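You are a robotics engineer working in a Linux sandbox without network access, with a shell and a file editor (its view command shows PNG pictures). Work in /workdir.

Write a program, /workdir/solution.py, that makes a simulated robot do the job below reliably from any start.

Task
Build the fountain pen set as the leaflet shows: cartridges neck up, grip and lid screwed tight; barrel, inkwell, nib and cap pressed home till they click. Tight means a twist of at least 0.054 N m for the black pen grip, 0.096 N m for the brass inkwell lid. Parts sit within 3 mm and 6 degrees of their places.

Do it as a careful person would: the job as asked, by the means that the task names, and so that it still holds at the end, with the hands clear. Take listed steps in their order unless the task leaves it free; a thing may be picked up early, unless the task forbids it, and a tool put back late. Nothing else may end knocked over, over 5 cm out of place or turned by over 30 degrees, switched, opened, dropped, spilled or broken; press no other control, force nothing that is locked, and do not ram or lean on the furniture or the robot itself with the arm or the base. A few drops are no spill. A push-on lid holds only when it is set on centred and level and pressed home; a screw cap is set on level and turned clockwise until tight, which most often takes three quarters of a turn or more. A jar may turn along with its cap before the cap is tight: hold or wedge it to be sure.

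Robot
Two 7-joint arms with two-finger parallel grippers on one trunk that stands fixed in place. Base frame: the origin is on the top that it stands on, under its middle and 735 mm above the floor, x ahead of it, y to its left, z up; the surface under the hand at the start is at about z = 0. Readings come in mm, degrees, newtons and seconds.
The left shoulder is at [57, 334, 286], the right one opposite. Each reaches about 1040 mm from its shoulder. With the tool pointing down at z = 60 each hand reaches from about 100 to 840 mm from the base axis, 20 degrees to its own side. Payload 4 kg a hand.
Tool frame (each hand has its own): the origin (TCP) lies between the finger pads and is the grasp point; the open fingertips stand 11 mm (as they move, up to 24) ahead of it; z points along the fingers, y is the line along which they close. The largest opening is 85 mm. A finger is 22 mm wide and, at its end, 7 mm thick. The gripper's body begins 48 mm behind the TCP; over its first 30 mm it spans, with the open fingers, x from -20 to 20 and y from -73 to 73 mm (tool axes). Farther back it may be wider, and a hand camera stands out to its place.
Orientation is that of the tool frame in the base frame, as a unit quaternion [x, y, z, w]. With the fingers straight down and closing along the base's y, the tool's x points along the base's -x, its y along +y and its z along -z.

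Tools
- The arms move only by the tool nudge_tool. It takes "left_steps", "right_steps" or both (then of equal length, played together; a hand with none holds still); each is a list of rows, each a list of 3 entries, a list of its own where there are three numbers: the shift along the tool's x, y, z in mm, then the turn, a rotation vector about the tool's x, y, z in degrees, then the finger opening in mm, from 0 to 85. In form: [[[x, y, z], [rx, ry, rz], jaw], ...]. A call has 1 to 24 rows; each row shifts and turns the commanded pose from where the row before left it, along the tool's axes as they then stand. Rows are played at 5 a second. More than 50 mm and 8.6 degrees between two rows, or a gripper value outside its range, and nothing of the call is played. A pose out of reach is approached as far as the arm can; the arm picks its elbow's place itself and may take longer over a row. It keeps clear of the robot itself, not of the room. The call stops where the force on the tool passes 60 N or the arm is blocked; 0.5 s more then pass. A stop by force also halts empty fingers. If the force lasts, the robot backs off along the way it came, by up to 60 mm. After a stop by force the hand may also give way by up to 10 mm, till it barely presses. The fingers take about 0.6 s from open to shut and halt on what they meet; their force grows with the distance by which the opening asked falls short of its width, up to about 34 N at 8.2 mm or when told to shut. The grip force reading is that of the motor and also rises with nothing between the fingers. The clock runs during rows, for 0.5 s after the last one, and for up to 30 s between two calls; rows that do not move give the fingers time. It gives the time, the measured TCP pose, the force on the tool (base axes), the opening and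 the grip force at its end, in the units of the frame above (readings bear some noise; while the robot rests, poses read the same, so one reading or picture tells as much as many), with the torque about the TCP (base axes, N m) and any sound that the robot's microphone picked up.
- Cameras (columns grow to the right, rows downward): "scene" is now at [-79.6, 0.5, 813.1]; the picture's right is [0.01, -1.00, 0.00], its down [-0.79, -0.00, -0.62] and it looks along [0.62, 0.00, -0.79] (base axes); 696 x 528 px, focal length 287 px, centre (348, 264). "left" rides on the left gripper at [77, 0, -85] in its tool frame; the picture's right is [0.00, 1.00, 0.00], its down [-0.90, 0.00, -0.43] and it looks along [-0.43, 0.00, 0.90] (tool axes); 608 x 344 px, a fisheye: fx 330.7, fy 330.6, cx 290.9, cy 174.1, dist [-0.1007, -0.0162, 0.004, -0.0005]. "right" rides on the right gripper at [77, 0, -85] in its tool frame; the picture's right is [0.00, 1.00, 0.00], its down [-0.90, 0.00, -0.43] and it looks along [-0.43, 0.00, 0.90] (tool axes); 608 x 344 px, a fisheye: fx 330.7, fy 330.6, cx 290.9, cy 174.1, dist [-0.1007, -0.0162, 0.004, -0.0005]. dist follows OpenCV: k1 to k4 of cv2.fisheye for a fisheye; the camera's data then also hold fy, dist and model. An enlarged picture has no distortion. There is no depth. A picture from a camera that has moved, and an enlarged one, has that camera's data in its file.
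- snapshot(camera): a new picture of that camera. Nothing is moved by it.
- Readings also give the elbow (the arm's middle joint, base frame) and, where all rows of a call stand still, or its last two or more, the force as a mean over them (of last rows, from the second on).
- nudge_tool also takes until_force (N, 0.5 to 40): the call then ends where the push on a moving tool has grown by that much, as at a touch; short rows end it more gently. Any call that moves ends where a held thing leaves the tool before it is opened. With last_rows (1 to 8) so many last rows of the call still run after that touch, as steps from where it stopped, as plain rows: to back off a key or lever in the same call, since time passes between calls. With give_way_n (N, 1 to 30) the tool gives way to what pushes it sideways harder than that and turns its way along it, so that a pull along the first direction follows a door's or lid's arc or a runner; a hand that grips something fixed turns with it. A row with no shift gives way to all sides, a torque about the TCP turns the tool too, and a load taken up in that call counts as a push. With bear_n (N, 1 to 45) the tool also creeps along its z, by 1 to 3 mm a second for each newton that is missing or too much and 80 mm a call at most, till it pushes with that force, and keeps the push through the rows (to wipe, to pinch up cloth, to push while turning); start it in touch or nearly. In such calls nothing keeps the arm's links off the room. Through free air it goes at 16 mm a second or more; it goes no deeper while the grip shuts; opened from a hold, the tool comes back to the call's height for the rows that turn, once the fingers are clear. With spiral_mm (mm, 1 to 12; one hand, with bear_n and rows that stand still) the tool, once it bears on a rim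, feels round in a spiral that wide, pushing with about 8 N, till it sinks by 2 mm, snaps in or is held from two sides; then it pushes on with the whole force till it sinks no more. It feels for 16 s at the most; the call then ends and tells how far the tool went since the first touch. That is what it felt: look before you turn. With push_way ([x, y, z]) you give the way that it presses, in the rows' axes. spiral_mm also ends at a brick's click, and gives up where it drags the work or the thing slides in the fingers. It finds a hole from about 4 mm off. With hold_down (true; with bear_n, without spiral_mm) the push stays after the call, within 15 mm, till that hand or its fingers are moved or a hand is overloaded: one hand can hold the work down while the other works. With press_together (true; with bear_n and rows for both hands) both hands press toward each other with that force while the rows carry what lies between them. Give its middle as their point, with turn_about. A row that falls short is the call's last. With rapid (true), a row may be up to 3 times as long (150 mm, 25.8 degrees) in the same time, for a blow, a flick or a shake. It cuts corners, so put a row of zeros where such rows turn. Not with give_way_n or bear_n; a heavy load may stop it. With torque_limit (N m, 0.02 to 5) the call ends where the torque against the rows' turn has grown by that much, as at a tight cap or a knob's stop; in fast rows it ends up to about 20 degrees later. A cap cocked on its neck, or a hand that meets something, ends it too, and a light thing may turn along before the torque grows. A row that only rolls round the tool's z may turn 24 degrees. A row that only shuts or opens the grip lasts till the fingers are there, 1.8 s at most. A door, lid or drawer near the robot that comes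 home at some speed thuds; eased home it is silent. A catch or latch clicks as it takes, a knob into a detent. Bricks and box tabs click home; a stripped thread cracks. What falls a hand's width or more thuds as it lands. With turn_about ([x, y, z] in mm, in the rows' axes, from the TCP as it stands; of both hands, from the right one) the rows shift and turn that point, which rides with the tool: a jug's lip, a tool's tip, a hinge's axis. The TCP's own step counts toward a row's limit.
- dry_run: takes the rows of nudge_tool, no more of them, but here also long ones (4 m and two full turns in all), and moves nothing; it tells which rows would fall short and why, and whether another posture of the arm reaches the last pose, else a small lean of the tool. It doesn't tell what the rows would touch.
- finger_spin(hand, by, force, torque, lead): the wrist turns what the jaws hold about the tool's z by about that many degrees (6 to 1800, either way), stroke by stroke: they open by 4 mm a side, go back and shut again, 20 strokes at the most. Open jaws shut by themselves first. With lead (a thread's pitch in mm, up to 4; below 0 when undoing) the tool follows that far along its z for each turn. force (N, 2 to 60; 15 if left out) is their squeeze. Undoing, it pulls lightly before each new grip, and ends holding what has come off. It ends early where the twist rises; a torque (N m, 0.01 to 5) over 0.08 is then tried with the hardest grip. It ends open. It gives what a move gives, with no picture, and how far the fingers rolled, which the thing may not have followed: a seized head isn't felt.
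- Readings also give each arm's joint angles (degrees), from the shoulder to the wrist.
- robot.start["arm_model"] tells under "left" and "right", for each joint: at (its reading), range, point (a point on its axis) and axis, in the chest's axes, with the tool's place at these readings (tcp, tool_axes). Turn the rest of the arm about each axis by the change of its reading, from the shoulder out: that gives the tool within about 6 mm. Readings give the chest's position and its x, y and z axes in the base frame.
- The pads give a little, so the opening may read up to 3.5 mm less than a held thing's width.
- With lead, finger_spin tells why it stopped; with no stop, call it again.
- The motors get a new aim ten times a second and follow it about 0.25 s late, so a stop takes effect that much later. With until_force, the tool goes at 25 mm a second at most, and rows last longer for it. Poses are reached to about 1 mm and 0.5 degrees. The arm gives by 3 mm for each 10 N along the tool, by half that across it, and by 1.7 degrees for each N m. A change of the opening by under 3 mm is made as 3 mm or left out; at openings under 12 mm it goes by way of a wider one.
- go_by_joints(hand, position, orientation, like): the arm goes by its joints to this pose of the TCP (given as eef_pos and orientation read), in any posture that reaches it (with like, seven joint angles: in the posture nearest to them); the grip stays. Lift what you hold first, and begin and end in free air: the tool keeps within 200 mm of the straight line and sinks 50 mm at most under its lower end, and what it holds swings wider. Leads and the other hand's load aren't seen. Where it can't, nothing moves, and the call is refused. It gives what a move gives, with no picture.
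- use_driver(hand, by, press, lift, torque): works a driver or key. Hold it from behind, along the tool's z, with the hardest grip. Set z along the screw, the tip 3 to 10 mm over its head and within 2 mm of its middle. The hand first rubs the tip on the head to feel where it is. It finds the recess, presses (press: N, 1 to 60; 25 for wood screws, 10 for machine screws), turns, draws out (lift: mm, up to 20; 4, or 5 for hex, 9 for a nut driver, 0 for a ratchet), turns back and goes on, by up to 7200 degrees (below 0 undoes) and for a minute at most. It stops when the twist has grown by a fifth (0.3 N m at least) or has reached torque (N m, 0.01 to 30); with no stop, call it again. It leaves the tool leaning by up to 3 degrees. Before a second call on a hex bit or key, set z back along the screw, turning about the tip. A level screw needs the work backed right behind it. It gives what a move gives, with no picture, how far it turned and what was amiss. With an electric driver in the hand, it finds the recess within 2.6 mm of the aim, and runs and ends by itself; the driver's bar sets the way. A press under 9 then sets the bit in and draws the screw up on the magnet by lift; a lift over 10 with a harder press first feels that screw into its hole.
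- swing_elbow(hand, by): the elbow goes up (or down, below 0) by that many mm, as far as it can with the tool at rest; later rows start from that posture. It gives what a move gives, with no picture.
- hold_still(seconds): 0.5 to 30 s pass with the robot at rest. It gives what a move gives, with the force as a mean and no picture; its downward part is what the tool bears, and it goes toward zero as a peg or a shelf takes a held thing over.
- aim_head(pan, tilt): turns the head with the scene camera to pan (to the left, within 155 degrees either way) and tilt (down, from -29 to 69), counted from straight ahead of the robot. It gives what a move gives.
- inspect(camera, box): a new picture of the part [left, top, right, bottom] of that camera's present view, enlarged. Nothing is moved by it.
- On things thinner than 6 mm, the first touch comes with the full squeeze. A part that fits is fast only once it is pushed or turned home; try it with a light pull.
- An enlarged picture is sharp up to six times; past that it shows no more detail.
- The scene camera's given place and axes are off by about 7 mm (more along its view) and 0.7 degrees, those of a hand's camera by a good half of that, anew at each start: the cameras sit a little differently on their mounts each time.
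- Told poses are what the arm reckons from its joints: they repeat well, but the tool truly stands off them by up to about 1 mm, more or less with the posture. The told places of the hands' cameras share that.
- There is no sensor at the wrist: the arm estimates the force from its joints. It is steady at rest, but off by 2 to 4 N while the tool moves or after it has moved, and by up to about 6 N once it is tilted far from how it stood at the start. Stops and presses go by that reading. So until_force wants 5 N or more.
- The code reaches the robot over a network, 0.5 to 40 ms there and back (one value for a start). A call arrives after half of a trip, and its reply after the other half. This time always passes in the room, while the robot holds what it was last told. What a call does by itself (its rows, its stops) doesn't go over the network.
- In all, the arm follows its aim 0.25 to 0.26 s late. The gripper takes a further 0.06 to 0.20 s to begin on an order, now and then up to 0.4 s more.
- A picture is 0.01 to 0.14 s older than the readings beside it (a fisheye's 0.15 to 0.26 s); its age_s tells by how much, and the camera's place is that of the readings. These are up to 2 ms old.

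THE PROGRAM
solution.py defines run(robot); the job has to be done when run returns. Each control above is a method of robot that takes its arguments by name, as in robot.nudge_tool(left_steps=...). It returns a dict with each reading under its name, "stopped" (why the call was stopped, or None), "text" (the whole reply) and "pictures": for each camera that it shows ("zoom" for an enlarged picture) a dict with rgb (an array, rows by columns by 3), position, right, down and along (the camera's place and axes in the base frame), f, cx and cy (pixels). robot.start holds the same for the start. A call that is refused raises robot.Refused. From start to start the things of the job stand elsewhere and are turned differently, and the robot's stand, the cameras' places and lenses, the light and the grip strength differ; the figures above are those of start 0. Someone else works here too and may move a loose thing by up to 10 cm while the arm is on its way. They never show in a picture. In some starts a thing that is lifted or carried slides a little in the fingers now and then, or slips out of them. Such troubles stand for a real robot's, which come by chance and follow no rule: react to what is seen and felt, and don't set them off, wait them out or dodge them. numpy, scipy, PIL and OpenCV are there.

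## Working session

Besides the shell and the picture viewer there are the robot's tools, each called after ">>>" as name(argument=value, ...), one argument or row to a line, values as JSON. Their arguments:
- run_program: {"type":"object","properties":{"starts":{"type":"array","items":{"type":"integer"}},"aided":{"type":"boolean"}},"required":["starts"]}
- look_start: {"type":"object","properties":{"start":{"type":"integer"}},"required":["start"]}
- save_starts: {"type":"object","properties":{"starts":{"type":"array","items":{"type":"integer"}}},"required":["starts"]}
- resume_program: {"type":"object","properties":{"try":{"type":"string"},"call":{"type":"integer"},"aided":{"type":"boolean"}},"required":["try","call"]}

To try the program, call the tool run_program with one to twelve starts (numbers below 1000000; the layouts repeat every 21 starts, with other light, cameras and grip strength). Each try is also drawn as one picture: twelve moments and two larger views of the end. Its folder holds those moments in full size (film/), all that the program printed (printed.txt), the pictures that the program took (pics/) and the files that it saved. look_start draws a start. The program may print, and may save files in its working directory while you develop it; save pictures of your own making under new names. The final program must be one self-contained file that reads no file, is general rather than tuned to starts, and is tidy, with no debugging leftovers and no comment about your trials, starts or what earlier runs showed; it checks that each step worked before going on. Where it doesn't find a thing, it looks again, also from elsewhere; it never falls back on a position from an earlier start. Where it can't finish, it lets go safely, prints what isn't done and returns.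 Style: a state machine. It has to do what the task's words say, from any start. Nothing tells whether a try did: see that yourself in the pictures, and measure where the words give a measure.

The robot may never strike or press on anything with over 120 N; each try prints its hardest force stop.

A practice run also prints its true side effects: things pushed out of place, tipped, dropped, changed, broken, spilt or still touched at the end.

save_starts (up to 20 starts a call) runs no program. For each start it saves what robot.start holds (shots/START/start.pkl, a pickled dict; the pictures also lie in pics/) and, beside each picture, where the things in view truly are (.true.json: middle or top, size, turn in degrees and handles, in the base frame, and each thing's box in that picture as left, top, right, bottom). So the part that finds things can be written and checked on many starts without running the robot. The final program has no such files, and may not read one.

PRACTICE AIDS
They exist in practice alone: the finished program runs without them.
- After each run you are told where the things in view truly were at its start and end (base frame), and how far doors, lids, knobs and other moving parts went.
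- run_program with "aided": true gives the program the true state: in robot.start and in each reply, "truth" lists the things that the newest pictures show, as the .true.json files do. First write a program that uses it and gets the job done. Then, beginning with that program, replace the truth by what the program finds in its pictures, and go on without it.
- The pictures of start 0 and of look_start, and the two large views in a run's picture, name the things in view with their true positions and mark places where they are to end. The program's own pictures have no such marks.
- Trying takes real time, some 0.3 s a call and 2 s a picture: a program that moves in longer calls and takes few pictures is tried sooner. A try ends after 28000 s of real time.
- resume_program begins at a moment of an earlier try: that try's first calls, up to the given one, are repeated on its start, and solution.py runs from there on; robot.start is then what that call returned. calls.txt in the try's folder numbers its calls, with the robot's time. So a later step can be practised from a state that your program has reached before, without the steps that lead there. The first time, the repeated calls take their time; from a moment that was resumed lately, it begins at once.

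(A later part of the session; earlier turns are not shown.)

```bash
cd /workdir/dev/src; cat 1_*.py 4_*.py 7_*.py
```

```text
"""Builds the fountain pen set in the order of its leaflet.

Lengths are in mm, angles in degrees, forces in N and twists in N m.
"""
import copy
import enum
import functools
import itertools
from dataclasses import dataclass, replace

import cv2
import numpy as np
from scipy.optimize import least_squares
from scipy.spatial.transform import Rotation

# ---------------------------------------------------------------- geometry

X, Y, Z = np.eye(3)


def vec(*values):
    return np.array(values, float)


def unit(v):
    return v / np.linalg.norm(v, axis=-1, keepdims=True)


def wrap(angle, period=360.0):
    return (angle + period / 2) % period - period / 2


def rot(rotvec):
    return Rotation.from_rotvec(rotvec, degrees=True).as_matrix()


def rotvec_of(axes):
    return Rotation.from_matrix(axes).as_rotvec(degrees=True)


def bearing(v):
    return float(np.degrees(np.arctan2(v[1], v[0])))


def level(angle):
    """The level unit vector of a bearing."""
    return rot(angle * Z)[:, 0]


def turn_between(a, b):
    """The rotation vector of the shortest turn from direction a to direction b."""
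    normal = np.cross(a, b)
    size = np.linalg.norm(normal)
    return normal * np.degrees(np.arctan2(size, a @ b)) / max(size, 1e-9)


class Pose:
    """A frame: its origin, and its axes as the columns of a matrix."""

    def __init__(self, origin=(0, 0, 0), axes=np.eye(3)):
        self.origin, self.axes = np.array(origin, float), np.array(axes, float)

    def __matmul__(self, other):
        return Pose(self.place(other.origin), self.axes @ other.axes)

    def place(self, points):
        return np.asarray(points, float) @ self.axes.T + self.origin

    def local(self, points):
        return (np.asarray(points, float) - self.origin) @ self.axes

    def inverse(self):
        return Pose(-self.origin @ self.axes, self.axes.T)

    def spun(self, angle):
        """The same frame, turned about its own z."""
        return Pose(self.origin, self.axes @ rot(angle * Z))

    def shifted(self, by):
        return Pose(self.origin + by, self.axes)

    def at_height(self, z):
        return self.shifted((z - self.origin[2]) * Z)

    def turned(self, rotvec, about=None):
        about = self.origin if about is None else about
        return Pose(about + rot(rotvec) @ (self.origin - about), rot(rotvec) @ self.axes)

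    @property
    def yaw(self):
        return bearing(self.axes[:, 0])

    @property
    def tilt(self):
        return float(np.degrees(np.arccos(np.clip(self.axes[2, 2], -1, 1))))


def apart(a, b):
    """The distance and the angle between two poses."""
    return np.linalg.norm(a.origin - b.origin), np.linalg.norm(rotvec_of(a.axes.T @ b.axes))


def near(a, b, distance, angle):
    return bool(np.all(np.less(apart(a, b), (distance, angle))))


def upright(origin, yaw=0.0):
    return Pose(origin, rot(yaw * Z))


def lying(origin, toward):
    """A frame with its z level along a bearing and its x straight down."""
    return Pose(origin, np.column_stack([-Z, np.cross(level(toward), -Z), level(toward)]))


def pointing_down(origin, heading, lean=(0, 0, 0)):
    """A tool pose with its camera toward a heading, leant by a rotation vector."""
    return Pose(origin, rot(lean) @ rot(heading * Z) @ np.diag([1.0, -1.0, -1.0]))


def heading_and_lean(tool):
    lean = turn_between(-Z, tool.axes[:, 2])
    return bearing(rot(-lean) @ tool.axes[:, 0]), lean


class Setback(Exception):
    """A step didn't work out and has to be taken up again."""


# -------------------------------------------------------------------- arms

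WRIST_BACK = 310.0
ELBOW_HEIGHT = 700.0
MAX_ROWS = 24


class Link:
    """The line to the robot: keeps the newest readings, and counts the catches heard to snap in and not to pop out again."""

    def __init__(self, robot):
        self.robot, self.readings, self.clicks = robot, robot.start, 0

    def call(self, control, **arguments):
        try:
            reply = getattr(self.robot, control)(**arguments)
        except self.robot.Refused as refusal:
            raise Setback(f"{control} was refused: {refusal}") from refusal
        if "left_eef_pos" in reply:
            self.readings = reply
        heard = " ".join(line for line in reply["text"].splitlines() if line.startswith("heard:"))
        self.clicks += heard.count("snap") - heard.count("pop")
        return reply


class Arm:
    def __init__(self, link, name):
        self.link, self.name = link, name
        self.side = 1 if name == "left" else -1
        self.shoulder = vec(58, 334 * self.side, 286)
        self.rest = pointing_down((330, 540 * self.side, 300), 0)
        self.jaw = 85.0
        self.noted = None, None

    def reading(self, what):
        return self.link.readings[f"{self.name}_{what}"]

    @property
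    def tool(self):
        readings, pose = self.noted
        if readings is self.link.readings:
            return pose
        return Pose(self.reading("eef_pos"), Rotation.from_quat(self.reading("orientation")).as_matrix())

    def note(self, tool):
        """Takes a finer reading of the tool's pose, which holds till the next readings come."""
        self.noted = self.link.readings, tool

    @property
    def width(self):
        return self.reading("gripper_width")

    @property
    def upthrust(self):
        return self.reading("force")[2]

    def to_wrist(self, tool):
        return tool.origin - WRIST_BACK * tool.axes[:, 2] - self.shoulder

    def swing(self, tool):
        """How far the camera faces away from straight out; the last joint has to make up for it."""
        return wrap(heading_and_lean(tool)[0] - bearing(self.to_wrist(tool)))

    def path(self, start, goal, start_swing, pace, roll_pace=8.0):
        """Poses from start to goal, a row apart, that never wind the last joint through its end."""
        heading0, lean0 = heading_and_lean(start)
        heading1, lean1 = heading_and_lean(goal)
        wanted = self.swing(goal) - start_swing + bearing(self.to_wrist(goal)) - bearing(self.to_wrist(start))
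        roll = wanted + wrap(heading1 - heading0 - wanted)
        shift = goal.origin - start.origin
        turn = abs(roll) + np.linalg.norm(lean1 - lean0)
        count = int(np.ceil(max(np.linalg.norm(shift) / pace, turn / roll_pace, 1)))
        return [pointing_down(start.origin + t * shift, heading0 + t * roll, lean0 + t * (lean1 - lean0))
                for t in np.arange(1, count + 1) / count]

    def play(self, rows, **options):
        for first in range(0, len(rows), MAX_ROWS):
            reply = self.link.call("nudge_tool", **{f"{self.name}_steps": rows[first:first + MAX_ROWS]}, **options)
            if reply["stopped"]:
                break
        return reply

    def row(self, shift=(0, 0, 0), turn=(0, 0, 0)):
        return [[float(v) for v in shift], [float(v) for v in turn], float(self.jaw)]

    def move(self, *goals, pace=35.0, roll_pace=8.0, **options):
        """Goes through the goals and returns why the robot stopped short, if it did."""
        poses = [self.tool]
        joint = -self.side * self.reading("joint angles")[6]
        swing = joint + wrap(self.swing(poses[0]) - joint)
        for goal in goals:
            poses += self.path(poses[-1], goal, swing, pace, roll_pace)
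            swing = self.swing(goal)
        steps = [a.inverse() @ b for a, b in zip(poses, poses[1:])]
        return self.play([self.row(step.origin, rotvec_of(step.axes)) for step in steps], **options)["stopped"]

    def shift(self, by, pace=15.0, **options):
        return self.move(self.tool.shifted(by), pace=pace, **options)

    def roll(self, angle, pace, sink=0.0, **options):
        """Turns about the tool's z, clockwise as seen from behind it."""
        count = int(np.ceil(abs(angle) / pace))
        return self.play([self.row(sink / count * Z, angle / count * Z)] * count, **options)["stopped"]

    def set_jaw(self, opening):
        self.jaw = opening
        self.play([self.row()] * 3)
        return self.width

    def raise_elbow(self):
        if self.reading("elbow")[2] < ELBOW_HEIGHT - 30:
            self.link.call("swing_elbow", hand=self.name, by=ELBOW_HEIGHT - self.reading("elbow")[2])

    def unfold(self):
        """Takes the elbow-up posture at the arm's resting place."""
        out = bearing(self.to_wrist(self.rest))
        like = [-self.side * out, 5, 0, 105, 0, 70, self.side * out]
        self.link.call("go_by_joints", hand=self.name, position=self.rest.origin.tolist(),
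                       orientation=Rotation.from_matrix(self.rest.axes).as_quat().tolist(), like=like)


# ------------------------------------------------------------------- plans

REACH = (255.0, 720.0)  # of the wrist, from the shoulder
MAX_SWING = 145.0
LEANS = (0, 8, -8, 15, -15)
GAPS = (8, 5, 3)  # between an open finger and what it is to grasp
HEADROOM = 16.0
PEN_HEIGHT = 160.0
DETOUR = 6.0  # the cost of first shifting a part to where there is more room
PASSING = 3.5  # the usual cost of passing a part from hand to hand
MEETING = vec(350, 0, 0)  # the hands pass things over above this spot


@dataclass(frozen=True)
class Step:
    """A step of the leaflet. Heights are those of the part's foot, in the stand's frame."""
    part: str
    fastening: str   # "click", "push" or "screw"
    spot: tuple
    clear: float     # above this it is clear of what it goes on
    entered: float   # below this it has surely gone in
    let_go: float
    home: float
    turns: int = 0

    def seat(self, height, turn=0.0):
        return upright((*self.spot, height), turn)


STEPS = [
    Step("barrel", "click", (0, 0), 48, 44, 22, 22),
    Step("cartridge 1", "push", (0, 0), 92, 83, 59, 32),
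    Step("grip", "screw", (0, 0), 105, 96, 88, 85, turns=3),
    Step("nib", "click", (0, 0), 120, 116, 110, 110),
    Step("cap", "click", (0, 0), 144, 112, 97, 97),
    Step("inkwell", "click", (-58, 0), 21, 18, 13, 13),
    Step("lid", "screw", (-58, 0), 53, 51.7, 49, 45, turns=2),
    Step("cartridge 2", "push", (58, 17.8), 42, 38, 22, 22),
    Step("cartridge 3", "push", (58, -17.8), 42, 38, 22, 22),
]


@dataclass
class Plan:
    """A pose for a hand, reached straight down from `rise` above it."""
    arm: Arm
    tool: Pose
    cost: float
    width: float = 0.0    # of what comes between the fingers
    opening: float = 0.0
    rise: float = 0.0
    aside: bool = False

    @property
    def hover(self):
        return self.tool.shifted(self.rise * Z)

    def costlier(self, by):
        return replace(self, cost=self.cost + by)


def cheapest(plans):
    return min(plans, key=lambda plan: plan.cost, default=Plan(None, Pose(), np.inf))


def feasible(plan, purpose):
    if plan.cost == np.inf:
        raise Setback(f"no hand gets into place to {purpose}")
    return plan


@functools.lru_cache
def hand_points(*openings):
    """Points all over the hand, with the fingers at each of the openings."""
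    boxes = [(box, 4.0 if k < 6 else 12.0) for opening in openings for k, box in enumerate(hand_boxes(opening))]
    return np.vstack([grid(*(np.linspace(low, high, int((high - low) / spacing) + 2) for low, high in box))
                      for box, spacing in dict.fromkeys(boxes)])


def crowding(relief, tool, *openings):
    """The cost of how near the hand comes to things."""
    points = hand_points(*openings)
    lift = np.where(points[:, 2] < -40, 3.0, 0.3)
    points = tool.place(points)
    for margin, cost in ((12, 0.0), (8, 0.4), (4, 1.2), (2, 4.0), (0, 9.0)):
        if np.all(points[:, 2] - lift > relief.under(points, margin)):
            return cost
    return np.inf


def screening(relief, tool, rise):
    """The cost of something standing between the fingertips' goal and the camera of the hand above it."""
    sight = np.linspace(tool.place(MOUNT.origin) + rise * Z, tool.place(20 * Z), 40)[:30]
    return 4.0 * np.any(sight[:, 2] < relief.under(sight, 4))


def hands_meet(one, its_opening, other, other_opening):
    points = one.local(other.place(hand_points(other_opening)))[:, None]
    spans = vec(*hand_boxes(its_opening))
    margins = np.where(np.arange(len(spans)) < 6, 1.5, 10.0)[:, None]
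    return ((points > spans[..., 0] - margins) & (points < spans[..., 1] + margins)).all(-1).any()


def strain(arm, tool):
    """The cost of how near a pose comes to the arm's limits."""
    reach, swing = np.linalg.norm(arm.to_wrist(tool)), abs(arm.swing(tool))
    if not REACH[0] <= reach <= REACH[1] or swing > MAX_SWING:
        return np.inf
    return (max(0.0, REACH[0] + 35 - reach, reach - REACH[1] + 60) / 45) ** 2 + (swing / 130) ** 4


def leant(tips, heading, lean, width):
    """The tool's pose with the fingertips' middle at a point, leant about the line along which they close."""
    tool = pointing_down(tips, heading)
    tool = tool.turned(lean * tool.axes[:, 1])
    return tool.shifted(-fingertip(width) * tool.axes[:, 2])


def droop(lean):
    """How far a leaning fingertip's lower corner is below its middle."""
    return 11 * abs(np.sin(np.radians(lean)))


def lean_cost(lean):
    return (lean / 11) ** 2


@functools.lru_cache
def from_above(pinch, width, headings, leans=LEANS):
    """Tool poses in an upright part's frame, each with its cost."""
    return [(leant((pinch + droop(lean)) * Z, heading, lean, width), lean_cost(lean))
            for heading in headings for lean in leans]


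def grasps_by_top(name, part=Pose()):
    """Grasps from which a part can be put in, each as the tool's pose, the width held and a cost."""
    kind = kind_of(name)
    return [(part @ tool, kind.width, cost + (name == "cap") * (heading_and_lean(tool)[0] / 60) ** 2)
            for tool, cost in from_above(kind.pinch, kind.width, kind.headings)]


def grasps_at(spot, headings, width, relief, banks=(0,)):
    """Grasps that reach as far beyond a spot as there is room for; `banks` lean the hand to the side."""
    grasps = []
    for heading, lean, bank in itertools.product(headings, LEANS, banks):
        tool = leant(spot, heading, lean, width)
        tool = tool.turned(bank * tool.axes[:, 0], spot)
        points = tool.place(hand_points(width, width + 2 * GAPS[-1]))
        depths = {min(8.0, (points[:, 2] - relief.under(points, margin)).min() - 1.2) for margin in (0, 4)}
        grasps += [(tool.shifted(depth * tool.axes[:, 2]), width, lean_cost(lean) + lean_cost(bank) + 1 / depth)
                   for depth in depths if depth > 1]
    return grasps


def grasps_by_foot(kind, part, relief):
    """Grasps of a part that lies or is upside down; they leave its top free for the other hand."""
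    if part.tilt > 150:
        return grasps_at(part.place((kind.waist + 3) * Z), [part.spun(turn).yaw for turn in kind.headings], kind.width, relief)
    along = bearing(part.axes[:, 2])
    return grasps_at(part.place(kind.waist * Z), (along, along + 180), kind.width, relief, kind.banks)


def grasps_anyhow(kind, part, relief):
    """Grasps that will do to shift a part: anywhere along it, or by its two ends."""
    if part.tilt < 30:
        return [(part @ tool, kind.width, cost) for tool, cost in from_above(kind.pinch, kind.width, kind.headings)]
    if part.tilt > 150:
        return grasps_by_foot(kind, part, relief)
    length, along, grasps = kind.shape.length, bearing(part.axes[:, 2]), []
    for waist in np.linspace(-4, length + 4, 9):
        grasps += [(tool, width, cost + abs(waist - length / 2) / 20) for tool, width, cost in grasps_at(
            part.place(waist * Z), (along, along + 180), kind.width, relief, kind.banks)]
    for offset in (-7, 0, 7) if kind.shape is not NIB else ():
        grasps += [(tool, width, cost + 1 + abs(offset) / 7) for tool, width, cost in grasps_at(
            middle_of(kind.shape, part) + offset * level(along + 90), (along + 90, along - 90), length, relief)]
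    return grasps


class Planner:
    """Chooses hands and their poses."""

    def __init__(self, world, arms):
        self.world, self.arms = world, arms
        self.failed = []  # poses that a hand didn't get to or on with

    def other(self, arm):
        return self.arms[arm is self.arms[0]]

    def rate(self, arm, tool, width, rise, relief, gaps=GAPS):
        """A plan for a pose, with the fingers as far open beside a width as there is room for."""
        cost = strain(arm, tool) + strain(arm, tool.shifted(rise * Z))
        if cost == np.inf:
            return Plan(arm, tool, cost)
        distance, angle = apart(arm.tool.at_height(0), tool.at_height(0))
        cost += 0.4 * min(1.0, distance / 10) + 0.3 * min(1.0, angle / 15) + screening(relief, tool, rise)
        cost += 2.0 * sum(other is arm and near(pose, tool, 40, 40) for other, pose in self.failed)
        return cheapest(Plan(arm, tool, cost + (gaps[0] - gap) / 5 + crowding(relief, tool, width, width + 2 * gap),
                             width, min(85.0, width + 2 * gap), rise) for gap in gaps)

    def seating(self, step):
        """A function that plans, for an arm and the part's pose in its hand, where to put the part in."""
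        kind, relief, known = kind_of(step.part), self.world.relief(self.world.column(step.spot)), {}
        seats = [self.world.stand @ step.seat(step.let_go, turn) for turn in np.arange(0, 360, kind.symmetry or 15)]

        def plan(arm, part):
            plans = []
            for tool in (seat @ part.inverse() for seat in seats):
                key = arm, *np.round(tool.axes.ravel(), 2)
                if key not in known:
                    known[key] = self.rate(arm, tool, kind.width, step.clear + HEADROOM - step.let_go, relief, gaps=(4,))
                plans.append(known[key])
            return cheapest(plans)

        return plan

    def pick(self, step):
        """Where to grasp a loose part so that it can go on to its place, or else to somewhere with more room."""
        kind, part = kind_of(step.part), self.world.loose[step.part]
        relief, seating = self.world.relief([step.part]), self.seating(step)
        top = part.place(kind.shape.corners)[:, 2].max()

        def rated(arm, grasps):
            return [self.rate(arm, tool, width, max(40.0, top + HEADROOM + fingertip(0) - tool.origin[2]), relief).costlier(cost)
                    for tool, width, cost in grasps]

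        plans = []
        for arm in self.arms:
            if part.tilt < 30:
                plans += [plan.costlier(seating(arm, plan.tool.inverse() @ part).cost)
                          for plan in rated(arm, grasps_by_top(step.part, part)) if plan.cost < np.inf]
            else:
                plans += self.with_passing(rated(arm, grasps_by_foot(kind, part, relief)), step, part)
        if cheapest(plans).cost > DETOUR + PASSING * (part.tilt >= 30) and not self.world.racked(step.part):
            plans += [replace(plan.costlier(DETOUR + PASSING * (part.tilt >= 30)), aside=True) for arm in self.arms
                      for plan in rated(arm, grasps_anyhow(kind, part, relief))]
        return feasible(cheapest(plans), f"pick up the {step.part}")

    def with_passing(self, plans, step, part):
        """The best plan with the hand's camera toward either end of the part, with the cost of passing the part on."""
        best = [cheapest(plan for plan in plans if end * plan.tool.axes[:, 0] @ part.axes[:, 2] >= 0) for end in (1, -1)]
        return [plan.costlier(self.passing(Hold(plan.arm, step.part, plan.tool.inverse() @ part), step)[1].cost)
                for plan in best if plan.cost < np.inf]

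    def passing(self, hold, step, meeting=None):
        """The giving hand's pose, unless that is settled, and the plan for the hand that takes the part by its top."""
        kind, giver, taker = kind_of(hold.name), hold.arm, self.other(hold.arm)
        relief, seating = self.world.relief(), self.seating(step)
        toward = taker.side * Y
        lean = unit(np.cross(-Z, toward)) * np.clip(hold.slant / 2, 40, 90)
        heading = bearing(toward if hold.part.axes[0, 2] > 0 else -toward)
        best = None, cheapest([])
        for offer in [meeting] if meeting else [pointing_down(MEETING + z * Z, heading, lean) for z in range(130, 280, 35)]:
            cost = strain(giver, offer) + crowding(relief, offer, kind.width + 16) + offer.origin[2] / 100
            for tool, _, extra in grasps_by_top(hold.name, offer @ hold.part):
                extra += 2 * (tool.axes[:, 1] @ offer.axes[:, 1]) ** 2  # crossed fingers centre the part both ways
                if cost + extra + strain(taker, tool) >= best[1].cost:
                    continue
                plan = self.rate(taker, tool, kind.width, 0.0, relief, gaps=(8,)).costlier(cost + extra)
                if plan.cost < best[1].cost and not hands_meet(offer, kind.width + 16, tool, plan.opening):
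                    plan = plan.costlier(seating(taker, tool.inverse() @ offer @ hold.part).cost)
                    best = (offer, plan) if plan.cost < best[1].cost else best
        return best

    def at_part(self, name, pinch, width, headings=ALL_ROUND, leans=LEANS, gap=5):
        """Plans for the fingertips at a height on a built-in part once it is home, for both arms and all headings."""
        step = next(step for step in STEPS if step.part == name)
        part, relief = self.world.stand @ step.seat(step.home), self.world.relief(self.world.column(step.spot))
        rise = max(0.0, self.world.top_at(step.spot) + HEADROOM - part.origin[2] - pinch)
        return [self.rate(arm, part @ tool, width, rise, relief, (gap,)).costlier(cost)
                for arm in self.arms for tool, cost in from_above(pinch, width, headings, leans)]

    def strokes(self, step):
        """The plan for the start of the screwing strokes, and how far each of them turns."""
        plans = self.at_part(step.part, kind_of(step.part).pinch, kind_of(step.part).width, leans=(0,))
        options = []
        for ring in (plans[:len(ALL_ROUND)], plans[len(ALL_ROUND):]):
            for first, count in itertools.product(range(len(ring)), range(2, 11)):
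                worst = max(ring[first - k].cost for k in range(count + 1))
                options.append((ring[first].costlier(3 * worst + 48 / count), 15.0 * count))
        plan, stroke = min(options, key=lambda option: option[0].cost)
        return feasible(plan, f"screw the {step.part}"), stroke

    def free_spot(self, hold):
        """Where to set a held part down on the board, well away from everything."""
        shape, relief, board = kind_of(hold.name).shape, self.world.relief(), self.world.board
        plans = []
        for spot in board.place(grid(range(-320, 321, 40), range(-100, 101, 40), (0,))):
            room = sum(relief.under(spot, margin) <= BOARD_TOP + 1 for margin in (30, 50, 70))
            tool = pointing_down(spot, bearing(spot - hold.arm.shoulder))
            tool = tool.shifted((BOARD_TOP - (tool @ hold.part).place(shape.corners)[:, 2].min()) * Z)
            if room:
                plan = self.rate(hold.arm, tool, hold.arm.width, shape.span + HEADROOM, relief)
                plans.append(plan.costlier(np.linalg.norm(spot - board.origin) / 200 - 2 * room))
        return feasible(cheapest(plans), f"set down the {hold.name}")

    def route(self, arm, goal, hold):
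        """Poses that lead up, across and down to a goal, no higher than it takes to clear everything."""
        relief, start, points = self.world.relief(), arm.tool, hand_points(round(arm.width), round(arm.jaw))
        if hold and hold.arm is arm:
            points = np.vstack([points, hold.part.place(kind_of(hold.name).shape.skin)])
        cruise, unknown = 0.0, 0.0 if "stand" in self.world.loose else PEN_HEIGHT
        for pose in [start, *arm.path(start, goal, arm.swing(start), 12.0)]:
            placed, wrist = pose.place(points), arm.to_wrist(pose)
            over_things = (np.maximum(relief.under(placed, 10), unknown) + HEADROOM - 4 - placed[:, 2]).max()
            over_shoulder = np.sqrt(max(0.0, REACH[0] ** 2 - wrist[:2] @ wrist[:2])) - abs(wrist[2])
            cruise = max(cruise, pose.origin[2] + max(over_things, over_shoulder if over_shoulder > 0 else -np.inf))
        up = [start.at_height(cruise)] if cruise > start.origin[2] + 1 else []
        over = [goal.at_height(cruise)] if cruise > goal.origin[2] + 1 else []
        return [*up, *over, goal]
```

```bash
cd /workdir/dev/src; cat 8_*.py
```

```text
# --------------------------------------------------------------------- job

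MAX_SETBACKS = 7    # for one step
TOUCH = 7.0         # the force that ends a feeling move
BUMP = 12.0         # the force that ends a move close by things
GIVE = 0.3          # how far the arm gives for each newton
GRIP_TWIST, LID_TWIST = 0.078, 0.22


def foot_height(arm, tool_at):
    """The height in the stand's frame of a held part, given the tool's pose as a function of that height."""
    return arm.tool.origin[2] - tool_at(0).origin[2]


class State(enum.Enum):
    ORIENT = enum.auto()
    SURVEY = enum.auto()
    SWEEP = enum.auto()
    PICK = enum.auto()
    SET_DOWN = enum.auto()
    HAND_OVER = enum.auto()
    INSERT = enum.auto()
    PUSH = enum.auto()
    SCREW = enum.auto()
    RESEAT = enum.auto()
    SQUARE = enum.auto()
    CHECK = enum.auto()
    RECOVER = enum.auto()
    FINISH = enum.auto()
    DONE = enum.auto()


class Job:
    """The state machine: each state has a method of its name that returns the next state."""

    def __init__(self, robot):
        self.link, self.world = Link(robot), World()
        self.arms = [Arm(self.link, "left"), Arm(self.link, "right")]
        self.eyes, self.planner = Eyes(self.link, self.world), Planner(self.world, self.arms)
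        self.steps = list(STEPS)
        self.hold = None
        self.oriented = self.fastened = self.askew = False
        self.clicks_due = 1
        self.turned = 0.0
        self.setbacks = 0

    def run(self):
        state = State.ORIENT
        while state is not State.DONE:
            try:
                state = getattr(self, state.name.lower())()
            except Setback as setback:
                print(f"{state.name}: {setback}")
                self.setbacks += 1
                state = State.RECOVER if self.setbacks <= MAX_SETBACKS else State.FINISH

    @property
    def step(self):
        return self.steps[0]

    def onward(self):
        """The state that takes the present step on from where it stands."""
        if self.hold and self.hold.aside:
            return State.SET_DOWN
        if self.hold:
            return State.HAND_OVER if self.hold.slant > 45 else State.INSERT
        if self.step.part not in self.world.built:
            return State.PICK
        if not self.fastened:
            return State.SCREW if self.step.fastening == "screw" else State.PUSH
        if self.link.clicks < self.clicks_due:
            return State.RESEAT
        return State.SQUARE if self.askew else State.CHECK

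    def missing(self):
        known = [*self.world.loose, *self.world.built, *self.held()]
        return [name for name in ("stand", self.step.part) if name not in known]

    def held(self):
        return [self.hold.name] if self.hold else []

    # States

    def orient(self):
        """Finds the board, and checks the cameras against the fingers and against each other."""
        for arm in self.arms:
            arm.unfold()
        self.eyes.find_board()
        racks, expected, seen = ("pen rack", "cartridge rack"), [], []
        for arm, rack in zip(self.arms, racks):
            expected.append(self.world.fixed[rack][1].origin)
            heading = bearing(expected[-1] - arm.shoulder)
            self.travel(arm, pointing_down(expected[-1], heading).at_height(215), 85.0)
            seen.append(self.eyes.calibrate(arm, rack))
        turn = wrap(bearing(seen[1] - seen[0]) - bearing(expected[1] - expected[0]))
        board = self.world.board.turned(turn * Z, np.mean(expected, 0))
        self.eyes.move_board(board.shifted(np.mean(seen, 0) - np.mean(expected, 0)))
        self.oriented = True
        return State.SURVEY

    def survey(self):
        """With both hands out of the way, looks over the board from the head."""
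        for arm in self.arms:
            self.park(arm)
        self.eyes.survey(self.held())
        return State.SWEEP if self.missing() else self.onward()

    def sweep(self):
        """Looks for what is missing from elsewhere: with the hands' cameras, from beyond the board."""
        for arm in [arm for arm in self.arms if not (self.hold and self.hold.arm is arm)]:
            for along in (300, 0):
                spot = self.world.board.place((-arm.side * along, 0, 0))
                self.travel(arm, pointing_down(spot + 70 * X, 0).at_height(280), 85.0)
                self.eyes.scan(arm, spot, self.missing())
                if not self.missing():
                    return self.onward()
        name = self.missing()[0]
        if name != "stand":
            self.world.built[name] = self.step.seat(self.step.clear)  # the one place left to look at
        raise Setback(f"the {name} is nowhere in sight")

    def pick(self):
        """Goes over the part, looks at it, grasps it and lifts it."""
        name = self.step.part
        plan = self.planner.pick(self.step)
        for _ in range(3):
            self.travel(plan.arm, plan.hover, plan.opening)
            self.eyes.sight(plan.arm, name)
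            plan = self.planner.pick(self.step)
            if near(plan.arm.tool.at_height(0), plan.tool.at_height(0), 5, 8):
                break
        else:
            self.travel(plan.arm, plan.hover, plan.opening)
        arm = plan.arm
        self.descend(plan, plan.tool)
        part = self.world.loose.pop(name)
        self.grasp(plan)
        self.hold = Hold(arm, name, plan.tool.inverse() @ part, plan.aside)
        if arm.shift(20 * Z, pace=5, until_force=25):
            self.expect_held()
            self.hold = None
            raise Setback(f"the {name} is stuck")
        self.go(arm, plan.hover, pace=15)
        return self.onward()

    def set_down(self):
        """Sets the held part down where the board is free."""
        hold, plan = self.hold, self.planner.free_spot(self.hold)
        self.travel(hold.arm, plan.hover)
        hold.arm.move(plan.tool.shifted(8 * Z), pace=10)
        hold.arm.move(plan.tool.shifted(-1.5 * Z), pace=2, until_force=TOUCH)
        self.expect_held()
        self.hold, self.world.loose[hold.name] = None, plan.tool @ hold.part
        hold.arm.set_jaw(plan.opening)
        hold.arm.shift(plan.rise * Z)
        return State.SURVEY

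    def hand_over(self):
        """Holds out a part that was picked up lying, and takes it by its top with the other hand."""
        hold, kind = self.hold, kind_of(self.hold.name)
        giver = hold.arm
        offer, plan = self.planner.passing(hold, self.step)
        if plan.cost == np.inf:
            hold.aside = True
            raise Setback(f"the {hold.name} can't be passed on as it is held")
        self.travel(giver, offer)
        self.eyes.in_hand(self.eyes.from_hand(giver, around(giver.tool.place(15 * Z), kind.shape.span)), hold)
        offer = giver.tool
        for look in range(4):
            plan = feasible(self.planner.passing(hold, self.step, offer)[1], f"take over the {hold.name}")
            taker, back = plan.arm, -plan.tool.axes[:, 2]
            ready = plan.tool.shifted((kind.shape.length - kind.pinch + HEADROOM) * back)
            if near(taker.tool, ready, 5, 6):
                break
            taker.jaw = plan.opening
            self.go(taker, *([] if look else self.planner.route(taker, ready.shifted(70 * back), None)), ready)
            self.eyes.offered(taker, hold, offer)
        if taker.move(ready.shifted(-4 * back), plan.tool, pace=5, until_force=BUMP):
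            self.planner.failed.append((taker, plan.tool))
            raise Setback(f"the {taker.name} hand met something on its way to the {hold.name}")
        self.expect_held()
        self.grasp(plan)
        giver.set_jaw(giver.width + 16)
        self.hold = Hold(taker, hold.name, plan.tool.inverse() @ offer @ hold.part)
        giver.shift(-60 * offer.axes[:, 2])
        self.park(giver)
        return State.INSERT

    def insert(self):
        """Carries the part over its place, feels it in, presses it as far as the fingers can, and lets go."""
        step, hold = self.step, self.hold
        arm = hold.arm
        plan = feasible(self.planner.seating(step)(arm, hold.part), f"put in the {step.part}")
        turn = (self.world.stand.inverse() @ plan.tool @ hold.part).yaw
        turn -= wrap(turn, kind_of(step.part).symmetry or 15)
        self.fastened, self.turned = False, 0.0
        self.travel(arm, plan.hover)
        for _ in range(3):
            tool_at = self.aim(turn)
            idle = arm.upthrust
            if self.feel_in(arm, step, tool_at) or not self.withdraw(arm, plan.hover.origin[2], idle):
                break
        else:
            self.planner.failed.append((arm, plan.tool))
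            raise Setback(f"the {step.part} doesn't go in")
        if step.fastening != "screw":
            self.fastened = self.press(arm, step, tool_at(step.let_go).origin[2], idle, step.let_go == step.home)
        self.world.built[step.part] = step.seat(step.home if self.fastened else foot_height(arm, tool_at))
        self.hold = None
        self.let_go(plan)
        return self.onward()

    def push(self):
        """Presses the part home: on its top with the shut fingertips, but the nib by its collar."""
        step, kind = self.step, kind_of(self.step.part)
        by_collar = step.part == "nib"
        plans = (self.planner.at_part(step.part, kind.pinch, kind.width) if by_collar
                 else self.planner.at_part(step.part, kind.shape.length, 0.0, gap=0))
        plan = feasible(cheapest(plans), f"press the {step.part} home")
        arm, home = plan.arm, self.approach(plan)
        proud, idle = max(0.0, self.world.built[step.part].origin[2] - step.home), arm.upthrust
        self.descend(plan, home.shifted((proud + 5 * (not by_collar)) * Z))
        self.grasp(plan)
        arm.move(home, pace=2, until_force=TOUCH)
        self.fastened = self.press(arm, step, home.origin[2], idle)
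        self.world.built[step.part] = step.seat(step.home + (0 if self.fastened else arm.tool.origin[2] - home.origin[2]))
        self.let_go(plan)
        if not self.fastened:
            raise Setback(f"the {step.part} doesn't go home")
        return self.onward()

    def screw(self):
        """Runs the part down its thread stroke by stroke, then twists it till it has twice proved tight."""
        step = self.step
        plan, stroke = self.planner.strokes(step)
        arm, home = plan.arm, self.approach(plan)
        whole = 360.0 * step.turns

        def start():
            return home.shifted(max(0.0, 1 - self.turned / whole) * (step.let_go - step.home) * Z)

        self.descend(plan, start())
        for _ in range(40):
            angle = min(stroke, whole - 40 - self.turned)
            if angle > 5:
                self.grasp(plan, plan.width - 2)
                arm.roll(angle, 15, sink=1 + angle / whole * (step.let_go - step.home))
                self.turned += angle
            else:
                self.fastened = (self.tighten_grip if step.part == "grip" else self.tighten_lid)(plan, min(75.0, stroke))
            arm.set_jaw(plan.opening)
            if self.fastened:
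                break
            self.go(arm, start(), roll_pace=20)
        self.askew = step.part == "grip"
        self.let_go(plan)
        if not self.fastened:
            raise Setback(f"the {step.part} doesn't get tight")
        return self.onward()

    def reseat(self):
        """A click is missing: tries the topmost clicking part with a light pull, and presses it in anew if it comes."""
        clicking = [step for step in STEPS if step.fastening == "click" and step.part in self.world.column(self.step.spot)]
        step, kind = clicking[-1], kind_of(clicking[-1].part)
        plans = self.planner.at_part(step.part, kind.pinch, kind.width, kind.headings)
        plan = feasible(cheapest(plans), f"hold the {step.part}")
        self.descend(plan, self.approach(plan))
        self.grasp(plan)
        arm, home, clicks = plan.arm, plan.arm.tool, self.link.clicks

        def tool_at(height):
            return home.shifted((height - step.home) * Z)

        arm.shift((max(other.clear - other.home for other in clicking) + 8) * Z, pace=2, until_force=5)
        if foot_height(arm, tool_at) < step.home + 4:
            self.clicks_due = clicks
            arm.move(home, pace=2)
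        else:
            self.clicks_due, idle = self.link.clicks + 1, arm.upthrust
            if self.feel_in(arm, step, tool_at):
                self.press(arm, step, home.origin[2], idle)
        self.let_go(plan)
        if self.link.clicks < self.clicks_due:
            raise Setback(f"the {step.part} doesn't click in")
        return self.onward()

    def square(self):
        """Turns the barrel back to the middle of its play in the socket, if the screwing has taken that up."""
        kind = kind_of("barrel")
        plan = feasible(cheapest(self.planner.at_part("barrel", 57.0, kind.width, kind.headings, (0,))), "square the barrel")
        square = self.approach(plan)
        for _ in range(3):
            turn = self.eyes.barrel_turn(plan.arm, self.step)
            if abs(turn) < 2.5:
                break
            self.descend(plan, square.turned(turn * Z))
            self.grasp(plan)
            plan.arm.roll(turn + np.copysign(2, turn), 2)
            self.let_go(plan)
        self.askew = False
        return self.onward()

    def check(self):
        """Sees that the part sits where it should, and goes on to the next step."""
        step = self.step
        plans = self.planner.at_part(step.part, kind_of(step.part).shape.length + HEADROOM, 20.0)
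        self.approach(feasible(cheapest(plans), f"look at the {step.part}"))
        proud = self.world.built[step.part].origin[2] - step.home
        if proud > (3.0 if step.fastening == "screw" else 6.0):
            self.fastened = False
            raise Setback(f"the {step.part} stands {proud:.1f} mm proud")
        self.world.built[step.part] = step.seat(step.home)
        print(f"The {step.part} is in place.")
        self.steps.pop(0)
        if not self.steps:
            return State.FINISH
        self.setbacks, self.clicks_due = 0, self.link.clicks + (self.step.fastening == "click")
        self.planner.failed.clear()
        return State.SURVEY

    def recover(self):
        """Frees the empty hands from whatever they were at."""
        if not self.oriented:
            return State.ORIENT
        for arm in self.arms:
            if not (self.hold and self.hold.arm is arm) and not near(arm.tool, arm.rest, 10, 10):
                arm.set_jaw(min(85.0, max(arm.jaw, arm.width + 8 * (arm.jaw < arm.width - 1))))
                arm.shift(-45 * arm.tool.axes[:, 2], until_force=25)
                self.park(arm)
        return State.SURVEY

    def finish(self):
        """Sets down what is still held, takes the hands clear and tells what isn't done."""
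        for action in [self.set_down] * bool(self.hold) + [functools.partial(self.park, arm) for arm in self.arms]:
            try:
                action()
            except Setback as setback:
                print(f"FINISH: {setback}")
        print("Not done: " + ", ".join(step.part for step in self.steps) if self.steps else "The pen set is built.")
        return State.DONE

    # Actions

    def go(self, arm, *goals, **options):
        """Moves through free air, and sees that the hand got there and still has what it held."""
        for stretch in (goals, goals[-1:]):
            stopped = arm.move(*stretch, **options)
            self.expect_held()
            if stopped:
                break
            if near(arm.tool, goals[-1], 3, 2):
                return
        self.planner.failed.append((arm, goals[-1]))
        raise Setback(f"the {arm.name} hand didn't get to its goal: {stopped or 'it fell short'}")

    def travel(self, arm, goal, opening=None):
        self.park(self.planner.other(arm))
        arm.jaw = arm.jaw if opening is None else opening
        self.go(arm, *self.planner.route(arm, goal, self.hold))

    def park(self, arm):
        if not near(arm.tool, arm.rest, 10, 10):
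            self.go(arm, *self.planner.route(arm, arm.rest, self.hold))
            arm.raise_elbow()

    def descend(self, plan, tool):
        """Lines the hand up over a pose and lowers it there, with the fingers as the plan has them."""
        arm = plan.arm
        arm.jaw = plan.opening
        stopped = arm.move(tool.at_height(arm.tool.origin[2] - 4), tool, pace=5, until_force=BUMP)
        if stopped and not near(arm.tool, tool, 2.5, 3):
            self.planner.failed.append((arm, plan.tool))
            raise Setback(f"the {arm.name} hand met something on its way down")

    def grasp(self, plan, jaw=0.0):
        if not -3.6 < plan.arm.set_jaw(jaw) - plan.width < 4:
            raise Setback(f"the fingers closed to {plan.arm.width:.0f} mm instead of {plan.width:.0f}")

    def expect_held(self):
        if self.hold and self.hold.arm.width < 3:
            hold, self.hold = self.hold, None
            place = self.world.loose.get("stand", Pose()) @ self.step.seat(self.step.clear)
            if np.linalg.norm((hold.arm.tool @ hold.part).origin[:2] - place.origin[:2]) < 10:
                self.world.built[hold.name] = self.step.seat(self.step.clear)
            raise Setback(f"the {hold.name} slipped out of the fingers")

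    def let_go(self, plan):
        plan.arm.set_jaw(plan.opening)
        plan.arm.shift((self.world.top_at(self.step.spot) + HEADROOM + fingertip(0) - plan.arm.tool.origin[2]) * Z)

    def approach(self, plan):
        """Goes over the step's part on the stand and looks; returns the plan's pose, corrected by what is seen."""
        believed = self.world.stand @ self.step.seat(0)
        self.travel(plan.arm, plan.hover, max(plan.opening, 24.0))
        seen = self.eyes.seated(plan.arm, self.step)
        if seen is None:
            self.planner.failed.append((plan.arm, plan.tool))
            del self.world.built[self.step.part]
            raise Setback(f"the {self.step.part} isn't on the stand")
        return upright(seen.origin, self.world.stand.yaw).at_height(believed.origin[2]) @ believed.inverse() @ plan.tool

    def aim(self, turn):
        """Lines the held part up over its place; returns the tool's pose as a function of the part's height."""
        step, hold = self.step, self.hold
        arm, shape = hold.arm, kind_of(step.part).shape

        def tool_at(height):
            return frame @ step.seat(height, turn) @ hold.part.inverse()

        for _ in range(3):
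            mouth = self.world.stand.place((*step.spot, step.entered))
            picture = self.eyes.from_hand(arm, np.vstack([around(mouth, 50), (arm.tool @ hold.part).place(shape.corners)]))
            part = self.eyes.in_hand(picture, hold)
            host = self.eyes.host(picture.screened([(shape, part)], mouth, 100), step)
            frame = self.world.stand.shifted((host.place((*step.spot, step.entered))
                                              - self.world.stand.place((*step.spot, step.entered))) * (1, 1, 0))
            if near(arm.tool, tool_at(step.clear + HEADROOM), 3, 2):
                break
            self.go(arm, tool_at(step.clear + HEADROOM), pace=10)
        return tool_at

    def feel_in(self, arm, step, tool_at):
        """Lowers a part till it bears; if that is on a rim, feels round for the hole. Tells whether it is in."""
        arm.move(tool_at(step.clear + 4), pace=6)
        arm.move(tool_at(step.let_go - 1.5), pace=2, until_force=TOUCH)
        self.expect_held()
        if foot_height(arm, tool_at) > step.entered:
            arm.play([arm.row()] * 3, bear_n=10, spiral_mm=3, push_way=(-Z @ arm.tool.axes).tolist())
            self.expect_held()
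        return foot_height(arm, tool_at) <= step.entered

    def withdraw(self, arm, height, idle):
        """Lifts the held part off its place, unless the stand would come along. Tells whether it is off."""
        seat = arm.tool
        for goal in (seat.shifted(10 * Z), seat.at_height(height)):
            self.go(arm, goal, pace=5)
            if idle - arm.upthrust > TOUCH:
                arm.move(seat, pace=2)
                return False
        return True

    def press(self, arm, step, goal, idle, to_home=True):
        """Pushes down harder step by step till the part clicks or bottoms, then eases off. Tells whether it is home."""
        clicks = step.fastening == "click"
        limit, lowest = 48.0 if clicks else 22.0, goal - (2.5 if to_home else 0.0)
        for _ in range(25):
            push, height = arm.upthrust - idle, arm.tool.origin[2]
            if clicks and self.link.clicks >= self.clicks_due or push > limit or height < lowest + 0.5:
                break
            arm.shift(-min(3.0, (limit + 4 - push) * GIVE) * Z, pace=1.5)
        if push > 5:
            arm.shift((push - 2) * GIVE * Z)
        bottomed = to_home and push > limit and height < goal + (0.7 if clicks else 3.0)
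        return bool(clicks and self.link.clicks >= self.clicks_due or bottomed)

    def tighten_grip(self, plan, angle):
        """Turns the grip on by an angle at most; tells whether the twist twice rose to more than is asked for."""
        replies = (self.link.call("finger_spin", hand=plan.arm.name, by=by, force=25, torque=GRIP_TWIST) for by in (angle, 25))
        return all("torque" in (reply["stopped"] or "") for reply in replies)

    def tighten_lid(self, plan, angle):
        """Turns the lid on by an angle at most; tells whether the twist rose, and at once rose again after a further turn."""
        arm = plan.arm
        self.grasp(plan, plan.width - 2)
        if not arm.roll(angle - 22, 2, torque_limit=LID_TWIST):
            return False
        arm.roll(14, 2)  # a light grip slips before the thread takes harm
        arm.roll(-2, 2)
        before = arm.tool
        return bool(arm.roll(14, 2, torque_limit=LID_TWIST)) and apart(before, arm.tool)[1] < 9


def run(robot):
    Job(robot).run()
```

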